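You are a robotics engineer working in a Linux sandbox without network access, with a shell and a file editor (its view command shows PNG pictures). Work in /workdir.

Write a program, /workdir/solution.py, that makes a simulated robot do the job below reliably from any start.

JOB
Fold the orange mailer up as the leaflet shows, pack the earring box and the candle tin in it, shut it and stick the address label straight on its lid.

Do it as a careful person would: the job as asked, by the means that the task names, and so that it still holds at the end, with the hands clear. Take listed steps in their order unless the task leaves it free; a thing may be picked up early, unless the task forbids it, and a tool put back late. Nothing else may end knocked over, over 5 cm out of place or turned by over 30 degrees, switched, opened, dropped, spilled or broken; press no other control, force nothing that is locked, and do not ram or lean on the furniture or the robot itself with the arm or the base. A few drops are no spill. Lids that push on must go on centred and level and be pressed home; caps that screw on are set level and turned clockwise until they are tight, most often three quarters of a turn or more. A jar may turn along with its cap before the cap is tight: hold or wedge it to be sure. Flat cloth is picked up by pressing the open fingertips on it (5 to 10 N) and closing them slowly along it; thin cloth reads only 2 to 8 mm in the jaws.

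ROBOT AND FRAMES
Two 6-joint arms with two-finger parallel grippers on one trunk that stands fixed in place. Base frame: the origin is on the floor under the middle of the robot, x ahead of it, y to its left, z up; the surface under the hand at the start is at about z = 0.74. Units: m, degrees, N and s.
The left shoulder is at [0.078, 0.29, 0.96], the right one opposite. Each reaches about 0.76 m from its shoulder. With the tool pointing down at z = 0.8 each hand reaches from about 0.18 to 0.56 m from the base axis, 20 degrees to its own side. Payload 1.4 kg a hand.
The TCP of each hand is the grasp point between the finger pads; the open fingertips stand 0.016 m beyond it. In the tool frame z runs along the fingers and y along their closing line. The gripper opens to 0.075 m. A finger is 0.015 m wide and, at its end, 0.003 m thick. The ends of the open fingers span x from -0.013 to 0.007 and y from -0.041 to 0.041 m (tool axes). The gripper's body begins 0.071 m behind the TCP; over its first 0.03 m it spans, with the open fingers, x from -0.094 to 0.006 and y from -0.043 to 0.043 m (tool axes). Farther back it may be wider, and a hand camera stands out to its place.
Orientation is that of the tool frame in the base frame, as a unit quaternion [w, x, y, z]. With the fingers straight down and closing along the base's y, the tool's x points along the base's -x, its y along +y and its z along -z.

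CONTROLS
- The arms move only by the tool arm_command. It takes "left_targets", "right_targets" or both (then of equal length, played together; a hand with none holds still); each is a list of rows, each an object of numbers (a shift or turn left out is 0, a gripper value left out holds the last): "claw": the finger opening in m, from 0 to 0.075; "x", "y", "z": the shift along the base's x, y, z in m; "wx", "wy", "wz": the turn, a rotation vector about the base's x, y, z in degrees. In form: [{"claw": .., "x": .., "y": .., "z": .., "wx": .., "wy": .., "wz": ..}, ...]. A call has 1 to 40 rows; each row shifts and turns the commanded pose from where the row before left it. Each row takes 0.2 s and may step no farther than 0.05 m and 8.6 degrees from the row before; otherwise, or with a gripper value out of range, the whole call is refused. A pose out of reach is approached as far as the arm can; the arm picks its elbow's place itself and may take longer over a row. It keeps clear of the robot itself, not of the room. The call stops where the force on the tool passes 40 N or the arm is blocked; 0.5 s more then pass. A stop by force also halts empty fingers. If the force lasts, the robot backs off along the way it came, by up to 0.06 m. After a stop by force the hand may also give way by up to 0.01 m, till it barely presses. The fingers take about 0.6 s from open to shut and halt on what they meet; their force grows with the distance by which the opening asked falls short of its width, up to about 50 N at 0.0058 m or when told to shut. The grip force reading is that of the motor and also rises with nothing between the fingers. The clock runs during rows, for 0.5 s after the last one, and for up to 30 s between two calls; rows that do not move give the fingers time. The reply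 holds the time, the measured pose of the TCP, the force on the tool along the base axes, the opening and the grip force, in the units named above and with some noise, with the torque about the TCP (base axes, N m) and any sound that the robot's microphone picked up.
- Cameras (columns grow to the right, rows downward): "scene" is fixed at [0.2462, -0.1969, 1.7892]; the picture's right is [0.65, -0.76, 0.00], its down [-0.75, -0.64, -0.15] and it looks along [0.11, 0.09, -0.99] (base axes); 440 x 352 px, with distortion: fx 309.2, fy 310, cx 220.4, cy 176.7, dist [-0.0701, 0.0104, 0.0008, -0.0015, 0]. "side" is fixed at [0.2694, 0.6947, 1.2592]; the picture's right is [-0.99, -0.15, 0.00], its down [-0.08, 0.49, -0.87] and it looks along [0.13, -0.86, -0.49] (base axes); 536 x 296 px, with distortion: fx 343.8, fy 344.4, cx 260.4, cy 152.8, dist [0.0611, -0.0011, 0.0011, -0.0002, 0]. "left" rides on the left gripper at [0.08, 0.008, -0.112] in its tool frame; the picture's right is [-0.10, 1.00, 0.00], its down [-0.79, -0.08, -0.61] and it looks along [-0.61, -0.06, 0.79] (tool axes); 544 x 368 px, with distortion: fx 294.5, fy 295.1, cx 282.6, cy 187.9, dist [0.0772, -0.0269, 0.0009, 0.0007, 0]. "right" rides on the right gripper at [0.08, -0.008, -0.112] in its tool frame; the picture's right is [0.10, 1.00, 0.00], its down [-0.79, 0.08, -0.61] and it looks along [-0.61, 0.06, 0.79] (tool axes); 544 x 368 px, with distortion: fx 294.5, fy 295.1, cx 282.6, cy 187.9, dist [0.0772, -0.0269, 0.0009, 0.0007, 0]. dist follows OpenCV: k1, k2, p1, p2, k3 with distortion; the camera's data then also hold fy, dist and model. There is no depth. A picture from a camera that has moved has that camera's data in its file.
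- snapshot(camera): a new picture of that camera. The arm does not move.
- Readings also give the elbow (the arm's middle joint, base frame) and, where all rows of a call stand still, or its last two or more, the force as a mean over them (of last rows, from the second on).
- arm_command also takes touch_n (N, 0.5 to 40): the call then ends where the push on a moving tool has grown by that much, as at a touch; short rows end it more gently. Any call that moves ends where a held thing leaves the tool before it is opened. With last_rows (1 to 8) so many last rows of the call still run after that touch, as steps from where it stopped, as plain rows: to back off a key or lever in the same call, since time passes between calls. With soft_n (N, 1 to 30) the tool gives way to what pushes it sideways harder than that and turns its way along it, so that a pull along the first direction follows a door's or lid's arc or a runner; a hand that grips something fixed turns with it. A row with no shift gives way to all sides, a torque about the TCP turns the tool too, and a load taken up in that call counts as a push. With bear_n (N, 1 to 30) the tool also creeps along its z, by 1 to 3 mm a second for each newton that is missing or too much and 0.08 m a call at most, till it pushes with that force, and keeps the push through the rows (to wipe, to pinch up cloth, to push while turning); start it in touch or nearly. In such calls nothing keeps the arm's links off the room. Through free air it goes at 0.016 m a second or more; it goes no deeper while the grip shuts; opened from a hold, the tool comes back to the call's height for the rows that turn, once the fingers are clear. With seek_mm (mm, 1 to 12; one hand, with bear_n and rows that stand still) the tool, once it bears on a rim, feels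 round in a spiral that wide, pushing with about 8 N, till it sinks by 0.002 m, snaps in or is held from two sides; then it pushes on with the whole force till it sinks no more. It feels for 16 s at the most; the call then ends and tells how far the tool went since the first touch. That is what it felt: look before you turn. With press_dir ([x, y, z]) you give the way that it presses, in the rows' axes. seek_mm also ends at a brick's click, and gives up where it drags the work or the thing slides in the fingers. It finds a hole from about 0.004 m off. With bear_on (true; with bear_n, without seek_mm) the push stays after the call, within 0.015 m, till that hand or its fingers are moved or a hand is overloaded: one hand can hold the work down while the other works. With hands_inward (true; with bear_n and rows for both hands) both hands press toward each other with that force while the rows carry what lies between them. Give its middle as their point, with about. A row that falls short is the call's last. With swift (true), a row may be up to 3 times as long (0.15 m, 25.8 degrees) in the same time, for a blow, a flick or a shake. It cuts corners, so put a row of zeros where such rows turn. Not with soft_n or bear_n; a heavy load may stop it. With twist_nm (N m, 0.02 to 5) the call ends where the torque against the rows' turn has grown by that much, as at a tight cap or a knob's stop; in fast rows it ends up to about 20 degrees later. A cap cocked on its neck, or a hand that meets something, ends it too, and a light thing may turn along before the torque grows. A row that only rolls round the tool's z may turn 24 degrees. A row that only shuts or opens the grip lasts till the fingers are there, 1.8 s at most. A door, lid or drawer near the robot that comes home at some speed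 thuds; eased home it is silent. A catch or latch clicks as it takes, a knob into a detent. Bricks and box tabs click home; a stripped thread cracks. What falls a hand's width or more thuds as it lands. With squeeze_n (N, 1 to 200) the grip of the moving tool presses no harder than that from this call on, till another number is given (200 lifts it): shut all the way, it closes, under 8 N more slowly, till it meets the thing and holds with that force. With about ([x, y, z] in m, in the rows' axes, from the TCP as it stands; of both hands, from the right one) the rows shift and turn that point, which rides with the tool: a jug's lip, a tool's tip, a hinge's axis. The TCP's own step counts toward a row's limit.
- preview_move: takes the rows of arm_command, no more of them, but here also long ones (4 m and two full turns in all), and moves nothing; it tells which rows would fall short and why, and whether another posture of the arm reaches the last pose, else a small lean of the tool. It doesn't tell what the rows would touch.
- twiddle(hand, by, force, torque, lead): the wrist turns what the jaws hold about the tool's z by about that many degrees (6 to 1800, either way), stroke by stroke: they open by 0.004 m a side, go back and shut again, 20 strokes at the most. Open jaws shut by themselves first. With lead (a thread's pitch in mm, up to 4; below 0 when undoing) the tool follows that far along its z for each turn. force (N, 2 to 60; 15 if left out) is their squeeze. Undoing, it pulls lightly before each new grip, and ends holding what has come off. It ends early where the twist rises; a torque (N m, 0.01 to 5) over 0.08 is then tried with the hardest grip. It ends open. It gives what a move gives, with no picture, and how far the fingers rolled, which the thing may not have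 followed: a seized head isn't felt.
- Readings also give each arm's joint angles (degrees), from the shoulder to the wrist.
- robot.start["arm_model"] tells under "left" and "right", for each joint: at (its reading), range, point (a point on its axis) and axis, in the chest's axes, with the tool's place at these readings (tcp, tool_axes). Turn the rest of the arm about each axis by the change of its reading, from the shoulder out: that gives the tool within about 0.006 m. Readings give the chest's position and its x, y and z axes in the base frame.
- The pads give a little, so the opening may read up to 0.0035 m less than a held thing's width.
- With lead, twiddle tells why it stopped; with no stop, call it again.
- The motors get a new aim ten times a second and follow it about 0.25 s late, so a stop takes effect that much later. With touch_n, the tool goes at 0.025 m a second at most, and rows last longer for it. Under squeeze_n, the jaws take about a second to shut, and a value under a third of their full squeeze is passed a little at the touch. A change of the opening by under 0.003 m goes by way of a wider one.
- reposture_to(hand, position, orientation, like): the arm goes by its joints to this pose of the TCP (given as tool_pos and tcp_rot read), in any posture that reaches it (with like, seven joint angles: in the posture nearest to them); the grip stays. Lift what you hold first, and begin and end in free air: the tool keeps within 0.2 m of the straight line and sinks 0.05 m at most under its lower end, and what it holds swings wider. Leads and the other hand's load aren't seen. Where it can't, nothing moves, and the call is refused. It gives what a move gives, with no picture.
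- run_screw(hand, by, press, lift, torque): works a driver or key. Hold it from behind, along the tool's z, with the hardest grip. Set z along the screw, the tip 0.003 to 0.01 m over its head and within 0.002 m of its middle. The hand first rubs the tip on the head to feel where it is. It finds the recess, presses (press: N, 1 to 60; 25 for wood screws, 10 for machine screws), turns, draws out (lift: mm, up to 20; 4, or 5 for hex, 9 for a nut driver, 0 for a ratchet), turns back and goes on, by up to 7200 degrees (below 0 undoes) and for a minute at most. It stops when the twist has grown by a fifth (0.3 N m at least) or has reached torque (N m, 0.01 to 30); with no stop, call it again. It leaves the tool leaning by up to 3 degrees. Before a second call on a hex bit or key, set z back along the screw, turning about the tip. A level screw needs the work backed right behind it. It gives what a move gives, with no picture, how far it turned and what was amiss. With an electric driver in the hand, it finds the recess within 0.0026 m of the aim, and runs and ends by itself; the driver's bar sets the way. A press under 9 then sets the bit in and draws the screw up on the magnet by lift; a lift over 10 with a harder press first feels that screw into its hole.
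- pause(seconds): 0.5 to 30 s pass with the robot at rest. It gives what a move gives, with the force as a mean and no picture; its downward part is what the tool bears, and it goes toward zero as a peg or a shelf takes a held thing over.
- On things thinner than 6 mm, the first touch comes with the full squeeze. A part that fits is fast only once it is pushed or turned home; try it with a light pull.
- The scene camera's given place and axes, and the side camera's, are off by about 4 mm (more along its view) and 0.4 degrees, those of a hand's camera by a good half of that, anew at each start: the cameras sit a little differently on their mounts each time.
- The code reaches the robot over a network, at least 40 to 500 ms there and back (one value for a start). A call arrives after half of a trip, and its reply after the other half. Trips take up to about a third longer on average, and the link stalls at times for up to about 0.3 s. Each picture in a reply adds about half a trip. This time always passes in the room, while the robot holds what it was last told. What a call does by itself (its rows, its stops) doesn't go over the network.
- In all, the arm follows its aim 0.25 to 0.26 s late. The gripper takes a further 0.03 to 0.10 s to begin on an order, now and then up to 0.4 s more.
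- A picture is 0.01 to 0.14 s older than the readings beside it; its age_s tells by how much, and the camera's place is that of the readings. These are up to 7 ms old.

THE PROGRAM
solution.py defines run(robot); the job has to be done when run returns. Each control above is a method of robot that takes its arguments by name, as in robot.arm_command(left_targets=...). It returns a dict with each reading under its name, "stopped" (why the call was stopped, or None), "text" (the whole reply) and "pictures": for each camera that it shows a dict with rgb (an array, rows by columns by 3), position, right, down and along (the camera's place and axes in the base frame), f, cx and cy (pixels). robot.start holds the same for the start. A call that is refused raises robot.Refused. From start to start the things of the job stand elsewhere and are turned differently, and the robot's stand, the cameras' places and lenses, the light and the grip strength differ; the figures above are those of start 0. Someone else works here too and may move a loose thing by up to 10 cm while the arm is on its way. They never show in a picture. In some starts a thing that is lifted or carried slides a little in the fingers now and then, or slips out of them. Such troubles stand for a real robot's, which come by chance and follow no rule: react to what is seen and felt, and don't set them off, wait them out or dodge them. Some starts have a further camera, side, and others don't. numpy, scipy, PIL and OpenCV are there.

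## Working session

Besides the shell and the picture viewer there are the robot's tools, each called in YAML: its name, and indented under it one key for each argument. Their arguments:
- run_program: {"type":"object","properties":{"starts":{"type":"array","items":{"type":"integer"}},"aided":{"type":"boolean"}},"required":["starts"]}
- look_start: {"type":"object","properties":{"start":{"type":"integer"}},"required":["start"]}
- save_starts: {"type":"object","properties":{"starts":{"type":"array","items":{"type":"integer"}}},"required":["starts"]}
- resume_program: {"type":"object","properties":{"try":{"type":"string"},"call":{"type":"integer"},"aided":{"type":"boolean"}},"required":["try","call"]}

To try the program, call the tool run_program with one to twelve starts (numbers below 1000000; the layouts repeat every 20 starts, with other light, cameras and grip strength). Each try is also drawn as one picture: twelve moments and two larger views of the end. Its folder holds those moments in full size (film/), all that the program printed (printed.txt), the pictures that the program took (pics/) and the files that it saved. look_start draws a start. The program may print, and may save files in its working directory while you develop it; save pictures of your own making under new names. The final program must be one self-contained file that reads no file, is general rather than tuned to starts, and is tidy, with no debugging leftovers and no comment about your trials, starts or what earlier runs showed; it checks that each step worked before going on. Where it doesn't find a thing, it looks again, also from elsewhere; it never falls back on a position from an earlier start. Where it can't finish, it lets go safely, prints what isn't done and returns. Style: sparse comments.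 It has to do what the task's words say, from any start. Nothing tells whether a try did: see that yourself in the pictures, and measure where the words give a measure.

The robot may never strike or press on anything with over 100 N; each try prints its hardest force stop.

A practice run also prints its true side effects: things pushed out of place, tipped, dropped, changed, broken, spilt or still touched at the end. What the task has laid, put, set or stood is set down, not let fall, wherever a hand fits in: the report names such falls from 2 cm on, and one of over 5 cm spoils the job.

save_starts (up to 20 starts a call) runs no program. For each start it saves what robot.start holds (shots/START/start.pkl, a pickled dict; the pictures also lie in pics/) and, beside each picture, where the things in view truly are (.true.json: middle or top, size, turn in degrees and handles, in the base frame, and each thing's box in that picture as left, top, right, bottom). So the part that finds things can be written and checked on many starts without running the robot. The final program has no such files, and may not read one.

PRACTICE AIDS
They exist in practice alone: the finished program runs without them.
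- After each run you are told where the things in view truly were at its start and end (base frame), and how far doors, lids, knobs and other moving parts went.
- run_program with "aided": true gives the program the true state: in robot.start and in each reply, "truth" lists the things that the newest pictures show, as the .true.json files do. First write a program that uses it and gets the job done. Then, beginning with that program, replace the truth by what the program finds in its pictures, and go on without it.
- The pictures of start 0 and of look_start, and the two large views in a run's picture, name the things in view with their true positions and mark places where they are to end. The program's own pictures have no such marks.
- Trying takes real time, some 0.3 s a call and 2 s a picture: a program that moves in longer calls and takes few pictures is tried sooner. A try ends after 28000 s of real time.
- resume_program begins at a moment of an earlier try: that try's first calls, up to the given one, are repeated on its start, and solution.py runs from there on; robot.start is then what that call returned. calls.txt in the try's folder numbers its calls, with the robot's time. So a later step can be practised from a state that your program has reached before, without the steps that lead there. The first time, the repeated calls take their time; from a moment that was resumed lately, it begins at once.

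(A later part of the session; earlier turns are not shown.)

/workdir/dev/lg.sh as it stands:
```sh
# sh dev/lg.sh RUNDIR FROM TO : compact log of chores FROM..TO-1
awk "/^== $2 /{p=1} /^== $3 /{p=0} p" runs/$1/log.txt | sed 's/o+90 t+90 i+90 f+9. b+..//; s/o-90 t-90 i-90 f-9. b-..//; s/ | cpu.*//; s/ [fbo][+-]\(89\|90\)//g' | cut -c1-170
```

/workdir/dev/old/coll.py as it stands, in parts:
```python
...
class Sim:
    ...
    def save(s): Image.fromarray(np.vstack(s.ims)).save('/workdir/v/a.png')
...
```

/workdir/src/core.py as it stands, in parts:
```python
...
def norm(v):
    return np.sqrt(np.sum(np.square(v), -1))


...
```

```bash
cd /workdir; cat src/hands.py; cat src/card.py
```

```text
from vision import *

# ---------------------------------------------------------------- moving and looking round the mailer

PARK = {h: Way((165, SIDE[h] * 230, 225), tilt(-90, 10), 40) for h in HANDS}
FLAT = dict({name: 0.0 for name in NAMES[1:]}, x=420, y=0, yaw=0, on_back=True)
SURVEY = {'left': [(420, 320, 0), (560, 220, 0), (330, 420, 0), (330, 150, 0), (560, 420, 0), (450, 0, 0)],
          'right': [(450, -300, 40), (570, -280, 40), (330, -300, 40), (450, -120, 40)]}
AIMS = np.array([tilt(*a) for a in np.random.default_rng(0).uniform((-220, -35, -45), (40, 40, 45), (4000, 3))])


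class Moved(Trouble):
    pass


class Hands(Rig):
    """Waypoints are given in the mailer's frame for the right hand at work; with s = -1 they are mirrored."""

    def __init__(self, robot):
        super().__init__(robot)
        self.state, self.things, self.s = dict(FLAT), {}, 1
        self.room = self.scene = self.tape = None
        self.grips, self.packed, self.locked = {}, {}, set()

    # ------------------------------------------------ moves

    def roles(self):
        """The working hand and the other one."""
        return HANDS[::-self.s]

    def placed(self, hand, way):
        """A hand that holds the mailer keeps to the pose at which it took it."""
        return (way if self.s > 0 else way.mirrored()).moved(*place(self.grips.get(hand, pose_of(self.state))))

    def clearance(self, taking=None):
        """A measure of a body's distance from all that stands about, except from goods being taken and their table."""
        boxes = TRUNK + panel_boxes(shape(self.state))
        boxes += [(rz(pose[2]), np.array([*pose[:2], 9]), np.array([28, 24, 9])) for n, pose in self.things.items()
                  if n in GOODS and n != taking]
        solids = stack(boxes)

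        def clear(body):
            (x, y, z), radii = body[0].T, body[1]
            around = self.room.gaps(body[0]) if self.room else np.min([z - 80, 600 + 0.45 * z - x, y + 410], 0)
            return min(gap(body, solids), (np.minimum(around, z + 30 * bool(taking)) - radii).min())
        return clear

    def fly(self, goals, margin=20):
        """Free travel to waypoints in the world; a hand that is in the way is parked first."""
        clear = self.clearance()
        for hand in goals:
            arm = self.arms[hand]
            out = Way(arm.tip(), arm.forward(arm.q)[1], arm.claw, speed=120).back(40)
            q, room = arm.inverse(out.p, out.R)
            if room > 3 and not arm.lost and clear(arm.body()) < min(8, clear(arm.body(q)) - 8):
                self.play_ways({hand: [out]})
        ends = {h: self.arms[h].laden(self.arms[h].inverse(w.p, w.R)[0], w.claw) for h, w in goals.items()}
        first = next(iter(goals))
        second = HANDS[first == 'left']
        if second not in self.grips and apart(ends[first], self.arms[second].body()) < (15 if second in goals else 40):
            self.travel({second: PARK[second].but(claw=self.arms[second].claw)}, clear, margin)
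        self.travel(goals, clear, margin)

    def park(self, *hands):
        if self.tape is None:
            self.fly({h: PARK[h] for h in hands})

    def play_ways(self, paths, settle=False, firm=False, **options):
        """With firm, the hand is meant to press hard and a stop by force is no trouble."""
        stop = self.move(paths, **options)
        if stop and not (firm and 'force' in stop):
            raise Trouble(f'a move was stopped: {stop}')
        if settle:
            free = {h: ways[-1] for h, ways in paths.items() if h not in self.grips and not ways[-1].force.any()}
            if any(norm(self.arms[h].tip(way.finger) - way.tip) > 12 for h, way in free.items()):
                raise Moved('a hand has met something on its way')
            self.settle(*free)

    def go(self, work=None, other=None):
        if self.tape is not None:
            return self.do(work and [work], other and [other])
        self.fly({h: self.placed(h, w) for h, w in zip(self.roles()[::-1], (other, work)) if w})

    def do(self, work=None, other=None, **options):
        paths = {h: [self.placed(h, w) for w in ways] for h, ways in zip(self.roles(), (work, other)) if ways}
        if self.tape is None:
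            return self.play_ways(paths, **options)
        for leg in range(max(map(len, paths.values()))):
            self.tape.append({h: ways[min(leg, len(ways) - 1)] for h, ways in paths.items()})

    def pinched(self, hand, what):
        if self.tape is None and self.arms[hand].opening < 1:
            raise Trouble(f'the {what} is not between the fingers')

    def recover(self, trouble):
        """Backs the hands out along their fingers, the one that holds the mailer last, after setting down what they carry."""
        print(trouble)
        order = sorted(HANDS, key=lambda hand: hand in self.grips)
        self.tape, self.grips, clear = None, {}, self.clearance()
        for hand in order:
            arm = self.arms[hand]
            try:
                if arm.lost:
                    self.anchor(arm)
                here = Way(arm.tip(), arm.forward(arm.q)[1], arm.claw, speed=60)
                if arm.load and arm.load['width'] and not arm.dropped():
                    self.move({hand: [here.but(tip=(*here.tip[:2], 4), speed=25)]}, touch_n=8)
                    here = here.but(tip=arm.tip())
                elif clear(arm.body()) > 15 and not arm.push.any():
                    arm.load = None
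                    continue
                arm.load, here = None, here.but(claw=min(arm.opening + 26, 75) if arm.opening > 4 or arm.claw < 1 else arm.claw)
                self.move({hand: [here]}, hold=3)
                self.move({hand: [here.back(25).by(z=np.clip(80 - here.tip[2], 15, 60)), here.back(40).by(z=max(95 - here.tip[2], 20))]},
                          squeeze_n=200)
            except Trouble as further:
                print(further)

    def wait(self, seconds):
        if self.tape is None:
            self.call('pause', seconds=seconds)

    def expect(self, **angles):
        """Notes the creases' new angles; a name that ends in _ means the working hand's side."""
        self.state = {**self.state, **{self.crease(n): a for n, a in angles.items()}}
        if self.tape is not None:
            self.tape.append({'card': shape(self.state)})

    def crease(self, name):
        return name[:-1].replace('_', ' ') + '-+'[self.s > 0] if name.endswith('_') else name

    def angle(self, name):
        return self.state[self.crease(name)]

    # ------------------------------------------------ pictures

    def view(self, camera, slack=None):
        picture = self.call('snapshot', camera=camera)['pictures'][camera]
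        bodies = [a.body(claw=a.opening) for a in self.arms.values()]
        if camera == 'scene':
            return View(picture, *(self.scene or camera_of(picture)), bodies, slack or (0.5, 0.03))
        arm = self.arms[camera]
        return View(picture, *arm.camera(joints_of(arm, picture), arm.drag), bodies, slack or (0.7, 0.12))

    def vantages(self, hand, target, distances, other, ray=None, margin=45):
        """Free poses from which the hand's camera sees the target, those that look along the ray first."""
        arm, clear = self.arms[hand], self.clearance()
        rays = AIMS @ arm.lens[1] @ [0, -0.17, 0.985]
        order = np.argsort(-rays @ ray) if ray is not None else np.arange(len(rays))
        for k in order[rays[order, 2] < -0.5][:1500]:
            eye = target - np.interp(k % 7, (0, 6), distances) * rays[k]
            way = Way(eye - AIMS[k] @ (arm.lens[0] - TIP), AIMS[k], 75)
            q, room = arm.inverse(way.p, way.R, False)
            if room > 8:
                body = arm.body(q, 75)
                sight = np.linspace(eye, target, 12)[:-3], np.zeros(9)
                if min(clear(body), apart(body, other) + 10) > margin and apart(sight, other) > 10:
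                    yield way, q

    def watch(self, distances=(260, 360), **aims):
        """Points the hands' cameras along (target, ray). Returns the hands that got there."""
        goals = {}
        for hand, (target, ray) in aims.items():
            arm, other = self.arms[hand], self.arms[HANDS[hand == 'left']]
            there = goals.get(other.name, PARK[other.name] if other.name in aims else None)
            body = other.body(other.inverse(there.p, there.R)[0], 75) if there else other.body()
            options = list(islice(self.vantages(hand, np.array(target, float), distances, body, np.array(ray)), 6))
            if options:
                goals[hand] = min(options, key=lambda option: norm(option[1] - arm.q))[0]
        if goals:
            self.fly(goals)
            self.wait(0.5)
        return list(goals)

    def sweep(self, hand):
        """The fixed camera's view, then the hand's views of its part of the table."""
        yield self.view('scene')
        for spot in SURVEY[hand]:
            if self.watch((330, 420), **{hand: (spot, (0.3, 0, -1))}):
                yield self.view(hand)

    def hinges(self):
        """The creases that can still move."""
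        fast = [n + '-+'[s > 0] for s in self.locked for n in ('outer', 'top', 'inner', 'front ear', 'back ear')]
        return [n for n in NAMES[1:] if n not in fast]

    def judge(self, views, state, loose):
        """Fits a guess of the state. Returns its score, the state and the share of the edges that were found."""
        slack = {n: 14 if n in loose else 4 if state[n] > 3 else 0.7 for n in self.hinges()}
        views = [copy.copy(v) for v in views]
        state = fit(views, state, dict(x=12, y=12, yaw=6), (22, 16, 11))[0]
        state, evidence = fit(views, state, dict(slack, x=8, y=8, yaw=4), (12, 8, 5, 3, 2))
        found, sought = sum(evidence['found'].values()), sum(evidence['sought'].values())
        return found - 0.6 * (sought - found) + match(views, state) / 100, state, found / (sought + 30)

    def look(self, *hands, before=None, loose=()):
        """Measures the mailer. Creases that should have changed since the state before may have stayed behind."""
        if self.tape is not None:
            return
        views, before = [self.view(camera) for camera in ('scene',) + hands], before or self.state
        changed = [n for n in self.hinges() if abs(self.state[n] - before[n]) > 14]
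        standing = bool(self.state['back'] > 30 and self.state['lid'] < 40)
        loose = changed + [self.crease(n) for n in loose] + ['back'] * standing
        best = self.judge(views, self.state, loose)
        groups = [changed] * (len(changed) > 1) + [[n] for n in changed]
        changes = [{'back': self.state['back'] + sway} for sway in (-12, 12) if standing] + [{n: before[n] for n in self.hinges() + ['x', 'y', 'yaw', 'on_back']}] * bool(changed)
        changes += [{n: before[n] + share * (self.state[n] - before[n]) for n in group} for group in groups for share in (0, 0.5, 1)]
        for change in changes:
            if any(abs(best[1][n] - change[n]) > 6 for n in change if n in PANELS):
                rival = self.judge(views, {**best[1], **change}, loose)
                best = rival if rival[0] > best[0] + 12 else best
        guesses = [self.state] + [before] * bool(changed) + [dict(self.state, on_back=not self.state['on_back'])] * standing
        for view, guess in product(views, guesses):
            if best[2] < 0.55 and (guess := find_mailer(view, guess, guess['yaw'] + np.arange(-60, 61, 6))):
                best = max(best, self.judge(views, guess, loose), key=lambda b: b[0])
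        if best[2] < 0.4:
            raise Trouble('the mailer does not look as it should')
        self.state = best[1]

    def inspect(self, before=None):
        """Looks at the mailer from both sides. Where that fails, it is sought from above and looked at from elsewhere."""
        for ahead, inward in ((0.3, 0.6), (0.6, 0.3), (0, 0.4)):
            middle = place(pose_of(self.state))[1] + [0, 0, 30]
            try:
                return self.look(*self.watch(**{h: (middle, (ahead, -inward * SIDE[h], -0.75)) for h in HANDS}), before=before)
            except Trouble as trouble:
                self.recover(trouble)
            self.park(*HANDS)
            view = self.view('scene')
            guesses = [find_mailer(view, dict(self.state, on_back=flag), range(-180, 180, 6)) for flag in (False, True)]
            self.state = max(filter(None, guesses), key=lambda guess: self.judge([view], guess, ())[0], default=self.state)
        raise Trouble('the mailer has been lost from sight')

    def confirm(self, *hands):
        """Makes sure that the mailer is still in its place. With a hand's view, its new measures are kept."""
        if self.tape is not None:
            return
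        known = self.state
        self.look(*hands)
        shift = pose_of(self.state) - pose_of(known)
        if np.hypot(norm(shift[:2]), 2 * wrap(shift[2])) > 15:
            raise Moved('the mailer has been moved')
        self.state = self.state if hands else known

    # ------------------------------------------------ survey

    def locate_blank(self):
        for view in self.sweep('left'):
            state = find_mailer(view, FLAT, range(-180, 180, 5))
            if state:
                return fit([view], state, dict(x=20, y=20, yaw=10))[0]
        raise Trouble('the flat mailer is nowhere to be seen')

    def sights(self, hand):
        """Fits the hand's camera to the blank from widely different postures."""
        arm, R, t = self.arms[hand], *place(pose_of(self.state))
        ways, joints = zip(*islice(self.vantages(hand, t + R @ [0, 40, 0], (250, 400), self.arms[HANDS[hand == 'left']].body()), 120))
        distance, order = norm(np.array(joints)[:, None] - np.array(joints)), []
        while len(order) < min(10, len(ways)):
            order.append(distance[order].min(0).argmax() if order else distance.sum(0).argmin())
        found = []
        for k in sorted(order[:6], key=lambda k: joints[k][5]) + order[6:]:
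            self.fly({hand: ways[k]}, 35)
            self.wait(0.5)
            view = self.view(hand, (25, 5))
            evidence = fit([view], self.state, {}, (30, 22, 15, 10, 6, 4, 2.5, 2, 2))[1]
            if sum(evidence['found'].values()) > max(90, 0.7 * sum(evidence['sought'].values())):
                found.append((arm, arm.q.copy(), arm.drag.copy(), view, weight_of(evidence)))
            if len(found) == 6:
                break
        return found

    def survey(self):
        """Calibrates the arms and the fixed camera on the flat blank, and maps the table."""
        self.fly(PARK, 35)
        self.state = self.locate_blank()
        for _ in range(3):
            fixed, sights, first = [self.view('scene', (5, 0.4))], [], self.state
            self.room = Room(fixed, [], first, {})
            for hand in HANDS:
                sights.append(self.sights(hand))
                fixed.append(self.view('scene'))
                self.fly({hand: PARK[hand]}, 35)
            self.state = self.locate_blank()
            if norm(pose_of(self.state)[:2] - pose_of(first)[:2]) < 4 and min(map(len, sights)) >= 3:
                pose, misfit = calibrate(list(self.arms.values()), sights[0] + sights[1], pose_of(first))
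                if misfit < 2:
                    break
        else:
            raise Trouble('the cameras could not be calibrated on the mailer')
        self.state = posed(first, pose)
        fit(fixed[:1], self.state, {}, (22, 15, 8, 4, 2.5, 2))
        self.scene = fixed[0].p, fixed[0].R
        for view in fixed:
            view.p, view.R = self.scene
        others = [self.view(h) for h in self.watch((330, 420), **{h: (SURVEY[h][0], (0.3, 0, -1)) for h in HANDS})]
        fixed.append(self.view('scene'))
        self.room = Room(fixed, others, self.state, {})
        for name in GOODS + (LABEL,):
            self.seek(name, fixed[:2] + others)
        self.room = Room(fixed, others, self.state, self.things)

    def seek(self, name, views=()):
        """Finds a thing on the table, in the given views or else in new ones."""
        allowed = (GRID[..., 0] > self.room.front) & (GRID[..., 0] < 780) & (GRID[..., 1] > self.room.right)
        allowed &= (self.room.low < 30) | (self.room.tall < 30) if name == LABEL else GRID[..., 1] < 620
        found = [f for f in (find(view, name, allowed) for view in views) if f]
        fresh = self.sweep(HANDS[name == LABEL])
        while not found or max(f[1] for f in found) < 1.15:
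            view = next(fresh, None)
            if view is None:
                break
            found += filter(None, [find(view, name, allowed)])
        if not found:
            raise Trouble(f'the {name} is nowhere to be seen')
        self.things[name] = max(found, key=lambda f: f[1])[0]
from core import *

# ---------------------------------------------------------------- the mailer (x right, y toward the lid)

CARD = 3.0


def symmetric(half):
    return half + [(-x, y) for x, y in half[::-1]]


def _panels():
    """name: (parent, a point of its crease, the crease's axis, outline in the flat blank)"""
    ear = [(79.8, 55), (124.5, 55), (127, 57.5), (127, 91), (103, 105), (79.8, 107)]
    panels = {
        'base': (None, (0, 0), (0, 0), symmetric([(83.2, -51.5), (83.2, 51.5)])),
        'front': ('base', (0, -51.5), (-1, 0),
                  symmetric([(2, -98.7), (7.5, -101.5), (11, -109.5), (79.8, -109.5), (79.8, -51.5)])),
        'back': ('base', (0, 51.5), (1, 0), symmetric([(79.8, 51.5), (79.8, 109.3)])),
        'lid': ('back', (0, 109.3), (1, 0), symmetric([(72, 109.3), (72, 209)])),
        'flap': ('lid', (0, 209), (1, 0), symmetric([(67, 209), (67, 243), (65.5, 250), (61, 256.5), (54, 260), (48, 261)])),
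    }
    for s, end in ((1, '+'), (-1, '-')):
        for name, parent, x, outline in (
                ('outer', 'base', 83.2, [(83.2, -53), (141.2, -53), (141.2, 53), (83.2, 53)]),
                ('top', 'outer' + end, 141.2, [(141.2, -48.7), (148, -48.7), (148, 48.7), (141.2, 48.7)]),
                ('inner', 'top' + end, 148, [(148, -48.5), (204.5, -46), (204.5, -11), (207, -9), (207, 9), (204.5, 11),
                                             (204.5, 46), (148, 48.5)]),
                ('front ear', 'front', 79.8, [(x, -y) for x, y in ear[::-1]]),
                ('back ear', 'back', 79.8, ear),
                ('wing', 'lid', 72, [(72, 111), (80, 112.5), (88, 116), (97, 122.5), (105, 131), (113, 142), (121, 154),
                                     (121, 185), (72, 201.5)])):
            panels[name + end] = parent, (s * x, 0), (0, -s), [(s * x, y) for x, y in outline[::s]]
    return {n: (p, np.r_[o, CARD / 2], np.r_[a, 0.0], np.c_[np.array(v), np.full(len(v), CARD / 2)])
            for n, (p, o, a, v) in panels.items()}


PANELS = _panels()
NAMES = list(PANELS)


def fold(angles, R=EYE, t=np.zeros(3)):
    """Each panel's rotation and shift from the flat blank, for these crease angles and this pose of the base."""
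    frames = {'base': (R, t)}
    for name, (parent, origin, axis, _) in PANELS.items():
        if parent:
            Rp, tp = frames[parent]
            Rc = Rp @ turn(axis * angles[name]) if angles.get(name) else Rp
            frames[name] = Rc, tp + (Rp - Rc) @ origin
    return frames


def panel_boxes(frames):
    """Bounding boxes (axes, centre, half size) of the panels."""
    boxes = []
    for name, (R, t) in frames.items():
        low, high = PANELS[name][3].min(0), PANELS[name][3].max(0)
        boxes.append((R, R @ (low + high) / 2 + t, (high - low + [0, 0, CARD]) / 2))
    return boxes
```

View /workdir/runs/070_start17/pics/639_right.png

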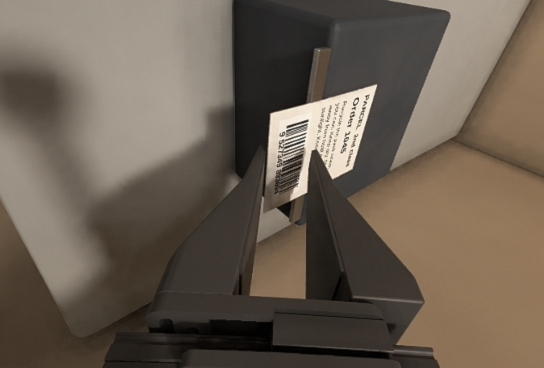

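```bash
cd /workdir; python -c "
from PIL import Image
im=Image.open('runs/070_start17/pics/639_right.png').crop((200,30,420,250)).resize((880,880),Image.LANCZOS); im.save('/tmp/a.png')"; cat src/core.py; sh dev/lg.sh runs/069_start17 17 18 | tail -30
```

```text
"""Folds the mailer, packs it, shuts it and labels it.

Lengths are in mm and angles in degrees. The world frame is the robot's base frame lifted to the table top.
"""
import copy
import re
from functools import partial
from itertools import islice, product, starmap

import cv2
import numpy as np
from scipy.ndimage import map_coordinates
from scipy.optimize import least_squares
from scipy.spatial.transform import Rotation

TABLE = np.array([0, 0, 740.0])
HANDS = ('left', 'right')
SIDE = {'left': 1, 'right': -1}
EYE = np.eye(3)


class Trouble(Exception):
    pass


# ---------------------------------------------------------------- geometry

def rx(a):
    c, s = np.cos(np.radians(a)), np.sin(np.radians(a))
    return np.array([[1, 0, 0], [0, c, -s], [0, s, c]])


def ry(a):
    c, s = np.cos(np.radians(a)), np.sin(np.radians(a))
    return np.array([[c, 0, s], [0, 1, 0], [-s, 0, c]])


def rz(a):
    c, s = np.cos(np.radians(a)), np.sin(np.radians(a))
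    return np.array([[c, -s, 0], [s, c, 0], [0, 0, 1]])


def turn(v):
    return cv2.Rodrigues(np.radians(np.asarray(v, float)))[0]


def unturn(R):
    return np.degrees(Rotation.from_matrix(R).as_rotvec())


def wrap(a):
    return (a + 180) % 360 - 180


def polar(r, a):
    return r * np.array([np.cos(np.radians(a)), np.sin(np.radians(a))])


def heading(v):
    return np.degrees(np.arctan2(v[1], v[0]))


def norm(v):
    return np.sqrt(np.sum(np.square(v), -1))


def place(pose):
    """Axes and origin of a pose (x, y, yaw) on the table."""
    return rz(pose[2]), np.array([pose[0], pose[1], 0.0])


DOWN = np.diag([-1.0, 1.0, -1.0])


def tilt(az, pitch=0, roll=0):
    """Tool down, its slanted side facing az degrees left of +y; pitch tips it that way, roll to its left."""
    return rz(90 + az) @ ry(-pitch) @ rx(roll) @ DOWN


def lean(az, x, y):
    """Tool down, its slanted side facing az, with its body leaning toward +x and +y by these angles."""
    return turn((-y, x, 0)) @ tilt(az)


# ---------------------------------------------------------------- arms

LIMITS = np.array([[-148, 173], [-88, 118], [2, 175], [-88, 88], [2, 178], [-118, 118]], float)
STIFFNESS = np.array([85, 85, 85, 15, 15, 12.0]) * 1000
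DEAD_BAND = np.array([0.27, 0.75, 0.46, 0.42, 0.42, 0.42])
PLAY = np.array([0.15, 0.06, 0, 0, 0.04, 0.04])
FLEX = np.array([0, 0.05, 0.03, 0.38, 0.37, 0.3])
BEYOND = np.triu(np.tile([0, 1.3, 1.0, 0.45, 0.35, 0.65], (6, 1)))
SHOULDER = np.array([60, 300, 220.9])
UPPER, FORE, WRIST, BEND = 264, 252.5, 74.4, 13.65
FLANGE = np.array([44, 0, 166.3])
TIP, HEEL = np.array([-1, 0, 16.0]), np.array([6, 0, -71.0])


def chain(q, sg):
    """TCP, tool axes, and a point and direction of each joint's axis."""
    o = SHOULDER * [1, sg, 1]
    R = rz(-sg * q[0])
    points, axes = [o], [np.array([0, 0, -sg * 1.0])]
    for step, angle in (((20, 0, 0), q[1]), ((0, 0, UPPER), q[2] - BEND), ((0, 0, FORE), q[3] + BEND)):
        o = o + R @ step
        points.append(o)
        axes.append(R[:, 1])
        R = R @ ry(angle)
    o = o + WRIST * R[:, 2]
    axes.append(-sg * R[:, 0])
    R = R @ rx(-sg * (q[4] - 90))
    axes.append(-sg * R[:, 2])
    R = R @ rz(-sg * q[5])
    return o + R @ FLANGE, R, np.array(points + [o, o]), np.array(axes)


def solve(p, R, sg):
    """Joint angles for a TCP pose, and how much farther the arm could stretch."""
    w = p - R @ FLANGE - SHOULDER * [1, sg, 1]
    az = heading(w)
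    M = rz(-az) @ R
    pitch = np.arctan2(M[0, 2], M[2, 2]) % (2 * np.pi)
    r = np.hypot(w[0], w[1]) - 20 - WRIST * np.sin(pitch)
    z = w[2] - WRIST * np.cos(pitch)
    e = np.arccos(min(1, max(-1, (r * r + z * z - UPPER ** 2 - FORE ** 2) / (2 * UPPER * FORE))))
    q2 = np.degrees(np.arctan2(r, z) - np.arctan2(FORE * np.sin(e), UPPER + FORE * np.cos(e)))
    q3 = np.degrees(e) + BEND
    q = np.array([-sg * az, q2, q3, np.degrees(pitch) - q2 - q3,
                  90 + sg * np.degrees(np.arcsin(min(1, max(-1, M[1, 2])))),
                  -sg * np.degrees(np.arctan2(M[1, 0], M[1, 1]))])
    return q, UPPER + FORE - np.hypot(r, z)


def sag(q, sg):
    """How far the joints give under the arm's weight without the readings showing it."""
    _, R, J, axes = chain(q, sg)
    centres = np.array([J[1], (J[1] + J[2]) / 2, (J[2] + J[3]) / 2, (J[3] + J[4]) / 2, J[4] + 20 * R[:, 2],
                        J[4] + R @ [10, 0, 80]])
    lever = BEYOND @ centres - BEYOND.sum(1)[:, None] * J
    torque = 9.81e-3 * (lever[:, 0] * axes[:, 1] - lever[:, 1] * axes[:, 0])
    return FLEX * torque + 0.11 * np.tanh(torque / [1, 0.3, 0.3, 0.1, 0.1, 0.5])


BLADE = np.array([(-1, 2, 13, 4), (-5, 3, 3, 7), (-3, 5, -12, 9), (-19, 5, -12, 9), (-5, 8, -33, 12), (-25, 8, -33, 12),
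                  (-42, 8, -33, 12), (-6, 12, -55, 14), (-32, 12, -55, 14), (-58, 12, -55, 14), (-82, 12, -58, 13)], float)
PALM = np.array([(x, y, -76, 17) for x in (-80, -56, -32, -8) for y in (-28, 0, 28)]
                + [(-44, 0, z, 33) for z in (-105, -130, -155, -180)]
                + [(x, 0, -122, 10) for x in (0, 20, 40, 60)] + [(90, 0, -123, 25)], float)
TRUNK = [(EYE, np.array([0, 0, 130]), np.array([145, 450, 25])), (EYE, np.array([0, 0, 460]), np.array([70, 70, 350]))]


def spheres(q, sg, claw):
    """Centres and radii of spheres that cover an arm from its elbow on, the fingers first."""
    p, R, J, axes = chain(q, sg)
    blade = BLADE + [0, claw / 2, 0, 0]
    hand = np.vstack([blade, blade * [1, -1, 1, 1], PALM])
    links = np.vstack([J[4] + np.outer([-15, 30, 70], sg * axes[4]), J[3] + np.outer([-15, 15], axes[3]),
                       J[2] + np.outer(np.arange(6) / 6, J[3] - J[2])])
    return np.vstack([p + hand[:, :3] @ R.T, links]), np.concatenate([hand[:, 3], np.full(len(links), 38)])


def stack(boxes):
    return [np.array(column) for column in zip(*boxes)]


TRUNK_BOXES = stack(TRUNK)


def gap(body, boxes):
    """The least distance of the spheres from the boxes (stacked axes, centres, half sizes)."""
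    centres, radii = body
    R, c, half = boxes
    return (norm(np.maximum(np.abs((centres - c[:, None]) @ R) - half[:, None], 0)) - radii).min()


def apart(a, b):
    return (norm(a[0][:, None] - b[0]) - a[1][:, None] - b[1]).min()


def route(start, goal, room, margin):
    """Joint waypoints that keep room(q) over the margin, except close to the two ends."""
    lever = np.resize([7, 7, 5, 4, 3, 2.0], len(start))
    far = lambda a, b: norm((a - b) * lever)
    ends = [(q, room(q) - 3) for q in (start, goal)]

    def free(a, b):
        steps = np.linspace(a, b, int(far(a, b) / 12) + 2)[1:]
        return all(room(q) >= min([margin] + [r + 0.15 * far(q, e) for e, r in ends]) for q in steps)

    if free(start, goal):
        return [start, goal]
    if len(start) > 6:
        return None
    rng = np.random.default_rng(0)
    trees = [[[start]], [[goal]]]
    for k in range(1500):
        spread = 15 + k / 15
        aim = np.clip(start + rng.random() * (goal - start) + spread * rng.uniform(-1, 1, 6), *(LIMITS + [5, -5]).T)
        a = min(trees[k % 2], key=lambda path: far(path[-1], aim))
        q = a[-1] + (aim - a[-1]) * min(1, 80 / far(aim, a[-1]))
        again, stretch = solve(*chain(q, 1)[:2], 1)
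        if stretch < 4 or np.abs(again - q).max() > 0.1 or not free(a[-1], q):
            continue
        trees[k % 2].append(a + [q])
        b = min(trees[1 - k % 2], key=lambda path: far(path[-1], q))
        if free(q, b[-1]):
            path = (a + [q] + b[::-1])[::1 - 2 * (k % 2)]
            for _ in range(40):
                i, j = np.sort(rng.uniform(0, len(path) - 1, 2))
                u, v = (path[int(t)] + t % 1 * (path[int(t) + 1] - path[int(t)]) for t in (i, j))
                if int(j) > int(i) and free(u, v):
                    path = path[:int(i) + 1] + [u, v] + path[int(j) + 1:]
            return path
    return None


class Way:
    """A waypoint: a fingertip's place (finger +1 or -1, 0 for their middle) and the force it exerts."""

    def __init__(self, tip, R, claw, finger=0, force=(0, 0, 0), speed=150):
        self.tip, self.R, self.claw, self.finger, self.speed = np.asarray(tip, float), R, claw, finger, speed
        self.force = np.asarray(force, float)
        self.p = self.tip - R @ (TIP + [0, finger * claw / 2, 0])

    def but(self, **changes):
        """A copy with these changes and, unless one is given, no force."""
        return Way(**{'tip': self.tip, 'R': self.R, 'claw': self.claw, 'finger': self.finger, 'speed': self.speed, **changes})

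    def by(self, x=0, y=0, z=0, **changes):
        return self.but(tip=self.tip + [x, y, z], **changes)

    def back(self, distance, **changes):
        return self.but(tip=self.tip - distance * self.R[:, 2], **changes)

    def moved(self, R, t):
        return self.but(tip=R @ self.tip + t, R=R @ self.R, force=R @ self.force)

    def mirrored(self):
        flip = np.array([-1, 1, 1])
        return self.but(tip=flip * self.tip, R=flip[:, None] * self.R * [1, -1, 1], finger=-self.finger,
                        force=flip * self.force)


class Arm:
    """One arm. Its error holds the joints' offsets, the shift and turn of its base, and those of its camera."""

    def __init__(self, name, reply):
        self.name, self.sg = name, SIDE[name]
        self.bias, self.drag = np.zeros(6), np.zeros(6)
        self.correct(np.r_[np.zeros(10), -0.8, np.zeros(7)])
        self.read(reply)
        self.claw = self.opening
        self.lost = self.reset = False
        self.load, self.contact = None, TIP
        self.resync()

    def correct(self, error):
        self.error, self.offset, self.Rb = error, error[:6], turn(error[9:12])
        shoulder = SHOULDER * [1, self.sg, 1]
        self.tb = shoulder + error[6:9] - self.Rb @ shoulder
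        along = np.array([-0.6092, -self.sg * 0.06, 0.7907])
        right = np.cross(along, [0, 0, 1])
        self.lens = np.array([79.5, self.sg * 7.8, -111.7]), np.c_[right, np.cross(along, right), along]
        self.lens = self.lens[0], self.lens[1] / norm(self.lens[1].T)

    def read(self, reply):
        w, x, y, z = reply[self.name + '_tcp_rot']
        self.seen = 1000 * np.array(reply[self.name + '_tool_pos']) - TABLE, Rotation.from_quat([x, y, z, w]).as_matrix()
        self.q = solve(*self.seen, self.sg)[0]
        self.opening = 1000 * reply[self.name + '_opening']

    def resync(self):
        self.sent, self.aim, self.push = self.seen, self.q.copy(), np.zeros(3)
        self.drag = np.zeros(6)

    def forward(self, q):
        """The true pose of the TCP at these readings."""
        p, R = chain(q + self.offset + sag(q + self.offset, self.sg), self.sg)[:2]
        return self.Rb @ p + self.tb, self.Rb @ R

    def inverse(self, p, R, exact=True):
        """The readings for a true pose, and the room left to the limits (mm of stretch or degrees)."""
        q, stretch = solve((p - self.tb) @ self.Rb, self.Rb.T @ R, self.sg)
        q = q - self.offset - (sag(q - sag(q, self.sg), self.sg) if exact else 0)
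        return q, min((q - LIMITS[:, 0]).min(), (LIMITS[:, 1] - q).min(), stretch)

    def body(self, q=None, claw=None):
        centres, radii = spheres((self.q if q is None else q) + self.offset, self.sg, self.claw if claw is None else claw)
        return centres @ self.Rb.T + self.tb, radii

    def laden(self, q, claw):
        """The body with one more sphere for what the hand carries."""
        centres, radii = self.body(q, claw)
        if not self.load:
            return centres, radii
        p, R = self.forward(q)
        return np.vstack([centres, p + self.load['ahead'] * R[:, 2]]), np.r_[radii, self.load['radius']]

    def dropped(self):
        return bool(self.load) and self.opening < self.load['width'] - 6

    def camera(self, q, drag):
        p, R = self.forward(q - PLAY * drag)
        Rc = R @ self.lens[1]
        return p + R @ self.lens[0] + Rc @ self.error[12:15], Rc @ turn(self.error[15:])

    def tip(self, finger=0):
        p, R = self.forward(self.q - PLAY * self.drag)
        return p + R @ (TIP + [0, finger * self.opening / 2, 0])

    def give(self, q, force):
        """Joint deflections that make the hand exert this force at its point of contact."""
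        p, R, points, axes = chain(q, self.sg)
        return np.degrees(np.cross(axes, p + R @ self.contact - points) @ force / STIFFNESS)

    def softness(self, q, direction):
        """How many mm the fingertip gives for each newton along this direction."""
        p, R, points, axes = chain(q, self.sg)
        return (np.cross(axes, p + R @ TIP - points) @ direction) ** 2 @ (1 / STIFFNESS)

    def steps(self, a, b):
        """How many rows the leg from state a to waypoint b needs."""
        p, R, force = a
        q = self.inverse(b.p, b.R, False)[0]
        sunk = norm(chain(q + self.give(q, b.force - force), self.sg)[0] - chain(q, self.sg)[0])
        spin = norm(unturn(b.R @ R.T))
        return int(np.ceil(max((norm(b.p - p) + sunk) / (0.2 * b.speed), spin / min(6.0, 1 + 0.045 * b.speed), 1) - 1e-6))

    def row(self, p, R, force, claw):
        q = self.inverse(p, R)[0]
        if np.abs(q - self.aim).max() > 0.01:
            self.drag = np.clip(self.drag + (q - self.aim) / 0.08, -1, 1)
        self.aim, self.push, self.claw, self.reset = q, force, claw, False
        p, R = chain(q + self.drag * (DEAD_BAND + PLAY) - self.bias + self.give(q, force), self.sg)[:2]
        shift, spin = p - self.sent[0], unturn(R @ self.sent[1].T)
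        scale = min(1, 49 / (norm(shift) + 1e-9), 8.5 / (norm(spin) + 1e-9))
        shift, spin = shift * scale, spin * scale
        self.sent = self.sent[0] + shift, turn(spin) @ self.sent[1]
        row = dict(zip(('x', 'y', 'z', 'wx', 'wy', 'wz'), map(float, np.r_[shift / 1000, spin])))
        return dict(row, claw=float(np.clip(claw / 1000, 0, 0.075)))


class Rig:
    def __init__(self, robot):
        self.robot = robot
        self.arms = {h: Arm(h, robot.start) for h in HANDS}
        self.text = ''

    def call(self, control, **arguments):
        try:
            reply = getattr(self.robot, control)(**arguments)
        except self.robot.Refused as refusal:
            for arm in self.arms.values():
                arm.lost |= arm.name + '_targets' in arguments
            raise Trouble(f'a call was refused: {refusal}') from None
        if 'left_tool_pos' in reply:
            for arm in self.arms.values():
                arm.read(reply)
        self.text += reply['text']
        return reply

    def move(self, paths, hold=0, contact=TIP, **options):
        """Plays the hands' waypoints leg by leg together. Returns why it stopped early, or None."""
        arms = [self.arms[h] for h in paths]
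        for a in arms:
            a.contact = contact
        state = {a.name: (*a.forward(a.aim), a.push) for a in arms}
        plan = {a.name: [] for a in arms}
        for leg in range(max(map(len, paths.values()))):
            ways = {a.name: paths[a.name][min(leg, len(paths[a.name]) - 1)] for a in arms}
            n = max(a.steps(state[a.name], ways[a.name]) for a in arms)
            for a in arms:
                (p, R, force), w = state[a.name], ways[a.name]
                spin = unturn(w.R @ R.T)
                for t in np.arange(1, n + 1) / n:
                    plan[a.name].append((p + t * (w.p - p), turn(t * spin) @ R, force + t * (w.force - force), w.claw))
                state[a.name] = w.p, w.R, w.force
        return self.play({h: rows + rows[-1:] * hold for h, rows in plan.items()}, **options)

    def play(self, plan, **options):
        count, first, shortfalls = len(next(iter(plan.values()))), 0, 0
        while first < count:
            part = {h: rows[first:first + 40] for h, rows in plan.items()}
            for a in self.arms.values():
                # a stop takes the push off an idle hand too
                if a.reset and a.name not in plan and a.push.any():
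                    part[a.name] = [(*a.forward(a.aim), a.push, a.claw)] * min(40, count - first)
            reply = self.call('arm_command', **options,
                              **{h + '_targets': [self.arms[h].row(*s) for s in rows] for h, rows in part.items()})
            stop, short = reply['stopped'], re.search(r'out of reach.*?row (\d+).*?short by ([\d.]+) m and ([\d.]+)', reply['text'])
            if not stop and 'out of reach' not in reply['text']:
                first += 40
                continue
            for a in self.arms.values():
                if a.name in plan:
                    a.resync()
                    a.lost |= not stop
                elif stop:
                    a.sent, a.reset = a.seen, True
            if stop:
                row = re.search(r'row (\d+)', stop)
                if 'left the tool' not in stop or not row or any(a.dropped() for a in self.arms.values()):
                    return stop
                first += max(int(row[1]) - 1, 1)
                continue
            # a row that falls only a little short is passed over
            shortfalls += 1
            if not short or float(short[2]) > 0.03 or float(short[3]) > 10 or shortfalls > 6:
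                return 'out of reach'
            first += int(short[1])
            for name in plan:
                self.anchor(self.arms[name])
        return None

    def anchor(self, arm):
        """After a row out of reach the commanded pose is unknown; this sets it to the present one."""
        p, R = arm.seen
        self.call('reposture_to', hand=arm.name, position=((p + TABLE) / 1000).tolist(),
                  orientation=np.roll(Rotation.from_matrix(R).as_quat(), 1).tolist())
        arm.resync()
        arm.sent, arm.lost = (p, R), False

    def travel(self, goals, clear, margin=20):
        """Takes the hands through free air to these waypoints, together where they can, else in the given order."""
        arms = [self.arms[h] for h in goals]
        ends = []
        for a in arms:
            if a.lost:
                self.anchor(a)
            q, room = a.inverse(goals[a.name].p, goals[a.name].R)
            if room < 0:
                raise Trouble(f'the {a.name} hand cannot reach {goals[a.name].tip.round()}')
            ends.append(q)
            a.bias *= 1 - min(0.7, np.abs(q - a.aim).max() / 60)
        idle = [a.body() for a in self.arms.values() if a not in arms]

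        def room(q):
            moving = [a.laden(joints, max(a.opening, goals[a.name].claw)) for a, joints in zip(arms, q.reshape(-1, 6))]
            return min([clear(body) for body in moving] + [apart(*moving, *idle) - 12])

        path = route(np.concatenate([a.aim for a in arms]), np.concatenate(ends), room, margin)
        if path is None and len(arms) > 1:
            for h in goals:
                self.travel({h: goals[h]}, clear, margin)
            return
        if path is None and margin > 8:
            return self.travel(goals, clear, margin / 2)
        if path is None:
            raise Trouble(f'no free way for the {arms[0].name} hand')
        fine = np.vstack([path[:1]] + [np.linspace(a, b, 12)[1:] for a, b in zip(path, path[1:])]).reshape(-1, len(arms), 6)
        cost = np.full(len(fine) - 1, 1e-6)
        for k, a in enumerate(arms):
            poses = [chain(q, a.sg)[:2] for q in fine[:, k]]
            cost = np.maximum(cost, [max(norm(p1 - p0) / 42, norm(unturn(R1 @ R0.T)) / 7.5)
                                     for (p0, R0), (p1, R1) in zip(poses, poses[1:])])
        clock = np.r_[0, np.cumsum(cost)]
        ticks = np.linspace(0, clock[-1], int(clock[-1]) + 2)[1:]
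        plan = {}
        for k, a in enumerate(arms):
            joints = np.array([np.interp(ticks, clock, column) for column in fine[:, k].T]).T
            plan[a.name] = [(*a.forward(q), np.zeros(3), goals[a.name].claw) for q in joints]
        stop = self.play(plan)
        if stop:
            raise Trouble(f'a move through free air was stopped: {stop}')

    def settle(self, *hands, within=1.2):
        """Takes out what friction has left, for hands in free air."""
        for _ in range(2):
            rows = {}
            for a in map(self.arms.get, hands):
                p, R = a.forward(a.aim)
                if norm(p + R @ TIP - a.tip()) < within:
                    continue
                miss = a.aim - a.q + PLAY * a.drag
                way = np.where(np.abs(a.drag) > 0.99, a.drag, np.sign(miss))
                a.bias = np.clip(a.bias - np.where(way == a.drag, miss, 0), -1.5, 1.5)
                # a joint that has overshot goes back and comes again from the same side
                a.drag = np.where(miss * way < -0.08, -1.3 * way, way)
                rows[a.name + '_targets'] = [a.row(p, R, a.push, a.claw) for _ in range(2)]
                a.drag = way
                rows[a.name + '_targets'] += [a.row(p, R, a.push, a.claw) for _ in range(2)]
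            if not rows:
                return
            self.call('arm_command', **rows)awk: fatal: cannot open file `runs/runs/069_start17/log.txt' for reading: No such file or directory
```

View /tmp/a.png

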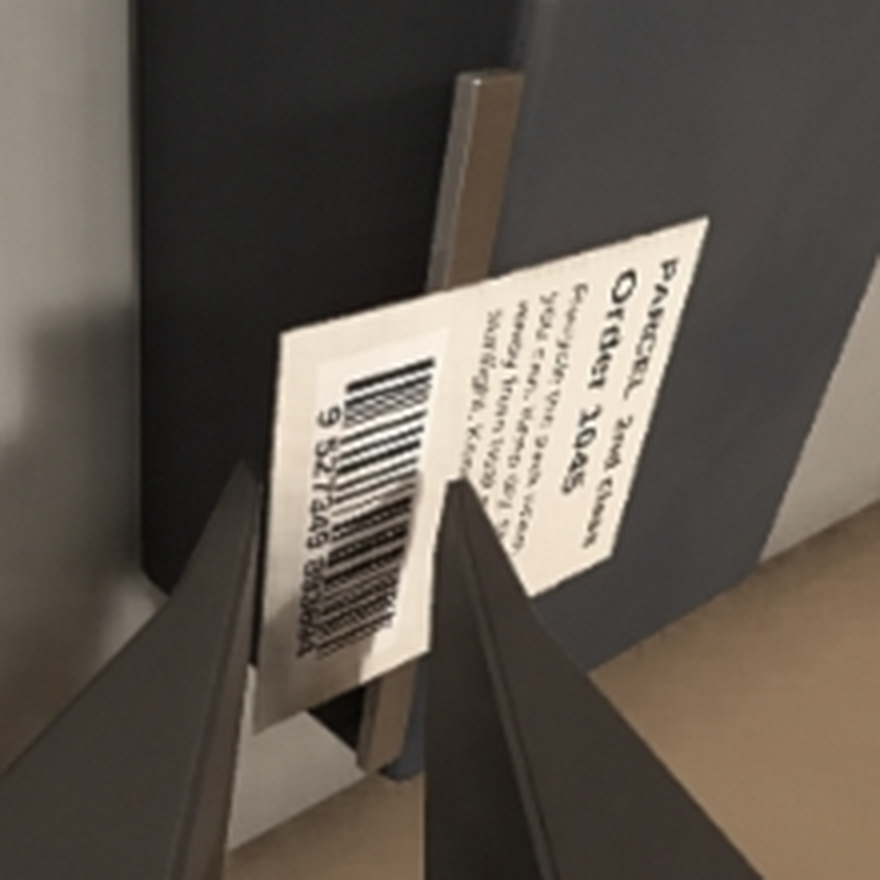

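```bash
cd /workdir; sh dev/lg.sh 069_start17 17 18 | tail -30; cat > /tmp/p.py <<'E'
import sys; sys.path[:0]=['src','dev']
from task import *
import json
j=json.load(open('runs/070_start17/pics/639_right.json')); print(j)
K=np.array([[j['f'],0,j['cx']],[0,j.get('fy',j['f']),j['cy']],[0,0,1]]); d=np.array(j['dist'])
up=lambda u,v: (200+(u+0.5)/4-0.5,30+(v+0.5)/4-0.5)
obj=np.array([(-28,-38,0),(-28,38,0),(28,38,0),(28,-38,0)],float)
img=np.array([up(282,332),up(708,218),up(611,555),up(252,735)])
ok,r,t=cv2.solvePnP(obj,img,K,d,flags=cv2.SOLVEPNP_IPPE)
Rl=cv2.Rodrigues(r)[0]; t=t.ravel()
print('resid',(cv2.projectPoints(obj,r,t,K,d)[0][:,0]-img).round(2))
along=np.array([-0.6092,0.06,0.7907]); right=np.cross(along,[0,0,1]); L=np.c_[right,np.cross(along,right),along]; L/=norm(L.T)
p=np.array([79.5,-7.8,-111.7])
# label in tool
Rt=L@Rl; tt=p+L@t
for f in (-1,0,1):
    tip=TIP+[0,f*11,0]; print(f,'tip in label',((tip-tt)@Rt).round(1), 'px',(cv2.projectPoints(((tip-p)@L)[None],np.zeros(3),np.zeros(3),K,d)[0][0,0]-(200,30))*4)
print('tool axes in label',Rt.T.round(2))
def hit(u,v,z):
    ray=np.r_[cv2.undistortPoints(np.array([[up(u,v)]]),K,d)[0,0],1]
    o=-t@Rl; dd=ray@Rl; return (o+dd*(z-o[2])/dd[2]).round(1)
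for n,uv in dict(barfront_l=(470,72),barback_l=(520,72),barlow=(458,76),mid=(440,290),r=(372,768),rb=(400,770)).items(): print(n,[hit(*uv,z) for z in (0,-2,-4)])
E
python /tmp/p.py; sed -n '/^def block/,/^class Room/p' src/vision.py | head -150
```

```text
== 17 the address label call 576 t 979 cpu 11
  AT 576 (396 5 -60) s 1 leeway 30
  SEEK 579 address label (387 -326 -88) (388 -325 75 -88 0)
    582 r(258 -219 76) e(-0 1 -0) F(-0 -2 1) o22.1 | (-0 1 -0) 
    583 r(270 -196 76) e(-1 0 -0) F(-2 -1 1) o22.1 | (-0 1 -0) 
  ! 584 stopped in row 1 (right hand): the force on the tool passed its limit at 45 N (the readings are from after the stop); the commanded pose is now the measured one
    584 r(270 -196 76) e(3 6 9)r(2 -1 0) F(1 0 0) o0.4 | (-0 1 -0) 
  TROUBLE 584 a move was stopped: stopped in row 1 (right hand): the force on the tool passed its limit at 45 N (the readings are from after the stop); the commanded pose
GAVE UP the address label
{'position': [0.2716, -0.2479, 0.9041], 'right': [0.7331, 0.1158, 0.6702], 'down': [-0.3473, -0.7836, 0.5152], 'along': [0.5849, -0.6104, -0.5343], 'f': 294.5, 'cx': 282.6, 'cy': 187.9, 'fy': 295.1, 'dist': [0.0772, -0.0269, 0.0009, 0.0007, 0], 'model': 'radial', 'age_s': 0.034}
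resid [[-0.35  0.27]
 [ 0.24 -0.21]
 [-0.19  0.19]
 [ 0.26 -0.23]]
-1 tip in label [  2.  -32.1 -11.5] px [243.25804344 512.74111481]
0 tip in label [  2.1 -23.8  -4.3] px [329.40633958 519.9929531 ]
1 tip in label [  2.1 -15.5   3. ] px [414.8122288  527.10225477]
tool axes in label [[-1.    0.01 -0.  ]
 [ 0.    0.75  0.66]
 [ 0.01  0.66 -0.75]]
barfront_l [array([-50.7, -15.2,   0. ]), array([-50., -13.,  -2.]), array([-49.4, -10.7,  -4. ])]
barback_l [array([-50. ,  -7.4,   0. ]), array([-49.4,  -5. ,  -2. ]), array([-48.7,  -2.6,  -4. ])]
barlow [array([-50.4, -16.9,   0. ]), array([-49.8, -14.7,  -2. ]), array([-49.2, -12.5,  -4. ])]
mid [array([-28.1, -14.6,   0. ]), array([-26.9, -12.4,  -2. ]), array([-25.8, -10.1,  -4. ])]
r [array([ 48.2, -13.4,   0. ]), array([ 51.1, -11.2,  -2. ]), array([54. , -8.9, -4. ])]
rb [array([52.5, -6.7,  0. ]), array([55.5, -4.2, -2. ]), array([58.5, -1.8, -4. ])]
def block(x, y, *heights):
    return np.array([(i * x / 2, j * y / 2, z) for z in heights for i, j in ((-1, -1), (1, -1), (1, 1), (-1, 1))])


def within(p, x, y):
    return (np.abs(p[..., 0]) <= x / 2) & (np.abs(p[..., 1]) <= y / 2)


def scan(view, cue, z, pattern, size, yaws, allowed=True):
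    """The pose at which the cue, seen from above at height z, best follows the pattern (+1 high, -1 low)."""
    half = int(size / CELL)
    top = np.pad(view.at(cue, view.project(GRID + [0, 0, z]), 0), half)
    local = GRID[:2 * half + 1, :2 * half + 1] - GRID[half, half]
    best = -np.inf, None
    for yaw in yaws:
        kernel = pattern(local @ rz(yaw)).astype(np.float32)
        kernel /= np.where(kernel > 0, (kernel > 0).sum(), (kernel < 0).sum())
        score = np.where(allowed, cv2.matchTemplate(top, kernel, cv2.TM_CCORR), -9)
        i, j = np.unravel_index(score.argmax(), score.shape)
        best = max(best, (score[i, j], (*GRID[i, j, :2], yaw)))
    return np.array(best[1]), best[0]


def hug(view, cue, corners, pose, plane=(EYE, np.zeros(3))):
    """Shifts and turns a convex thing until the cue drops most across its outline. Returns the pose and that drop."""
    def drop(pose, depth):
        R, t = place(pose)
        points = (corners @ R.T + t) @ plane[0].T + plane[1]
        hull = cv2.convexHull(view.project(points).astype(np.float32))[:, 0]
        side = np.roll(hull, -1, 0) - hull
        length = norm(side) + 1e-6
        out = side[:, ::-1] * [1, -1] / length[:, None] * max(0.8, depth * view.f[0] / norm(points[0] - view.p))
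        rim = hull + side * np.linspace(0.08, 0.92, 9)[:, None, None]
        step = np.tanh(view.at(cue, rim - out) - view.at(cue, rim + out)) * view.at(view.open, rim, 0)
        return np.nan_to_num(step).mean(0) @ length / length.sum()

    for depth, step in ((4, 3), (2, 1.2), (1, 0.5), (0.7, 0.2)):
        for _ in range(12):
            tries = pose + step * np.r_[np.zeros((1, 3)), EYE, -EYE] * [1, 1, 1.5]
            scores = [drop(p, depth) for p in tries]
            if max(scores) < scores[0] + 1e-5:
                break
            pose = tries[np.argmax(scores)]
    return pose, drop(pose, 2)


def find_mailer(view, state, yaws):
    """The state moved to where the picture shows the mailer's silhouette, or None."""
    R, t = place(pose_of(state))
    local = GRID[:201, :201] - GRID[100, 100]
    chart = hidden(view, shape(state), local.reshape(-1, 3) @ R.T + t - [0, 0, 2], -1).reshape(201, 201).astype(np.uint8)
    chart = 2.0 * chart - cv2.dilate(chart, disc(4))
    pattern = lambda p: chart[tuple(np.clip(p[..., :2] / CELL + 100.5, 0, 200).astype(int).transpose(2, 0, 1))]
    pose, score = scan(view, view.vote, 0, pattern, 285, yaws)
    return posed(state, pose) if score > 0.5 else None


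def find(view, name, allowed=True, height=0):
    """Pose of a thing that stands at this height and how sure that is (over 1 for a clear sight), or None."""
    r, g, b = cv2.GaussianBlur(view.rgb, (0, 0), 0.6).transpose(2, 0, 1)
    z = LABEL_HEIGHT if name == LABEL else height + GOODS_HEIGHT
    allowed = allowed & (cv2.erode(view.at(view.open, view.project(GRID + [0, 0, z]), 0), disc(4)) > 0.5)
    white = np.percentile(r[view.open > 0], 85)
    if name == BOX:
        cue = cv2.morphologyEx(np.clip((b - g) / (r + g + b + 20) / 0.1, 0, 1.5), cv2.MORPH_CLOSE, disc(1))
        pose, score = scan(view, cue * view.open, z - 3, lambda p: 2.0 * within(p, 56, 40) - within(p, 80, 64), 52,
                           range(0, 180, 15), allowed)
        pose, drop = hug(view, cue, block(56, 40, height, z), pose)
        sure = min(score / 0.7, drop / 0.55)
    elif name == TIN:
        mean = lambda cue, low, high: cv2.filter2D(view.at(cue, view.project(GRID + [0, 0, z]), np.median(cue)), -1,
                                                   ring(low, high))
        red = (r - b) / white
        # a bright orange picture on a dark disc with a paler rim
        score = np.min([(mean(red, 0, 10) - mean(red, 17, 22)) / 0.16, (mean(view.light, 0, 10) - mean(view.light, 17, 21)) / 0.3,
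                        (mean(view.light, 27, 33) - mean(view.light, 17, 21)) / 0.3], 0) * allowed
        pose = GRID[np.unravel_index(score.argmax(), score.shape)]
        pose, drop = hug(view, -view.light / 0.35, np.c_[polar(22.3, np.arange(0, 360, 20)).T, np.full(18, z)], pose)
        sure = min(score.max(), drop / 0.3)
    else:
        cue = np.tanh((view.light - np.log(0.62 * white + 12)) / 0.25) * view.open
        pose, score = scan(view, cue, z, lambda p: 1.0 * within(p - [0, 10, 0], 54, 54) - (
            within(p - [0, 30, 0], 88, 84) & ~within(p, 62, 82)), 90, range(-180, 180, 8), allowed)
        pose, drop = hug(view, view.light / 0.5, block(56, 76, z), pose)
        sure = min(score / 1.3, drop / 0.5)
    return (pose, sure) if sure > 0.6 else None


def bare_table(view, card):
    """The cells of the grid that the picture shows, and those of them that are bare table or under the card."""
    uv = view.project(GRID)
    tone = cv2.GaussianBlur(np.log(view.rgb + 20), (0, 0), 0.7)
    slope = np.hypot(*[cv2.Sobel(tone, -1, dx, 1 - dx) / 8 for dx in (0, 1)]).max(2)
    light, tint = view.at(view.rgb.sum(2), uv, 0), view.at(view.orange, uv, 1)
    seen = cv2.erode(view.at(view.open, uv, 0), disc(2)) > 0.9
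    plain = seen & (view.at(slope, uv, 1) < 0.045)
    middle = plain & ~card & within(GRID - [470, 0, 0], 240, 800)
    if middle.sum() < 300:
        return card, card
    bright, glare = np.percentile(light[middle], 75), view.at(view.rgb[..., 0], uv, 0) > 247
    middle &= light > 0.7 * bright
    usual = np.median(tint[middle & ~glare if (middle & ~glare).sum() > 200 else middle])
    plain &= (light > 0.33 * bright) & ((np.abs(tint - usual) < 0.055) | glare & (tint < usual))
    _, parts, sizes, _ = cv2.connectedComponentsWithStats((~plain).astype(np.uint8))
    return seen, plain | (sizes[parts, cv2.CC_STAT_AREA] < 25) | card


class Room:
```

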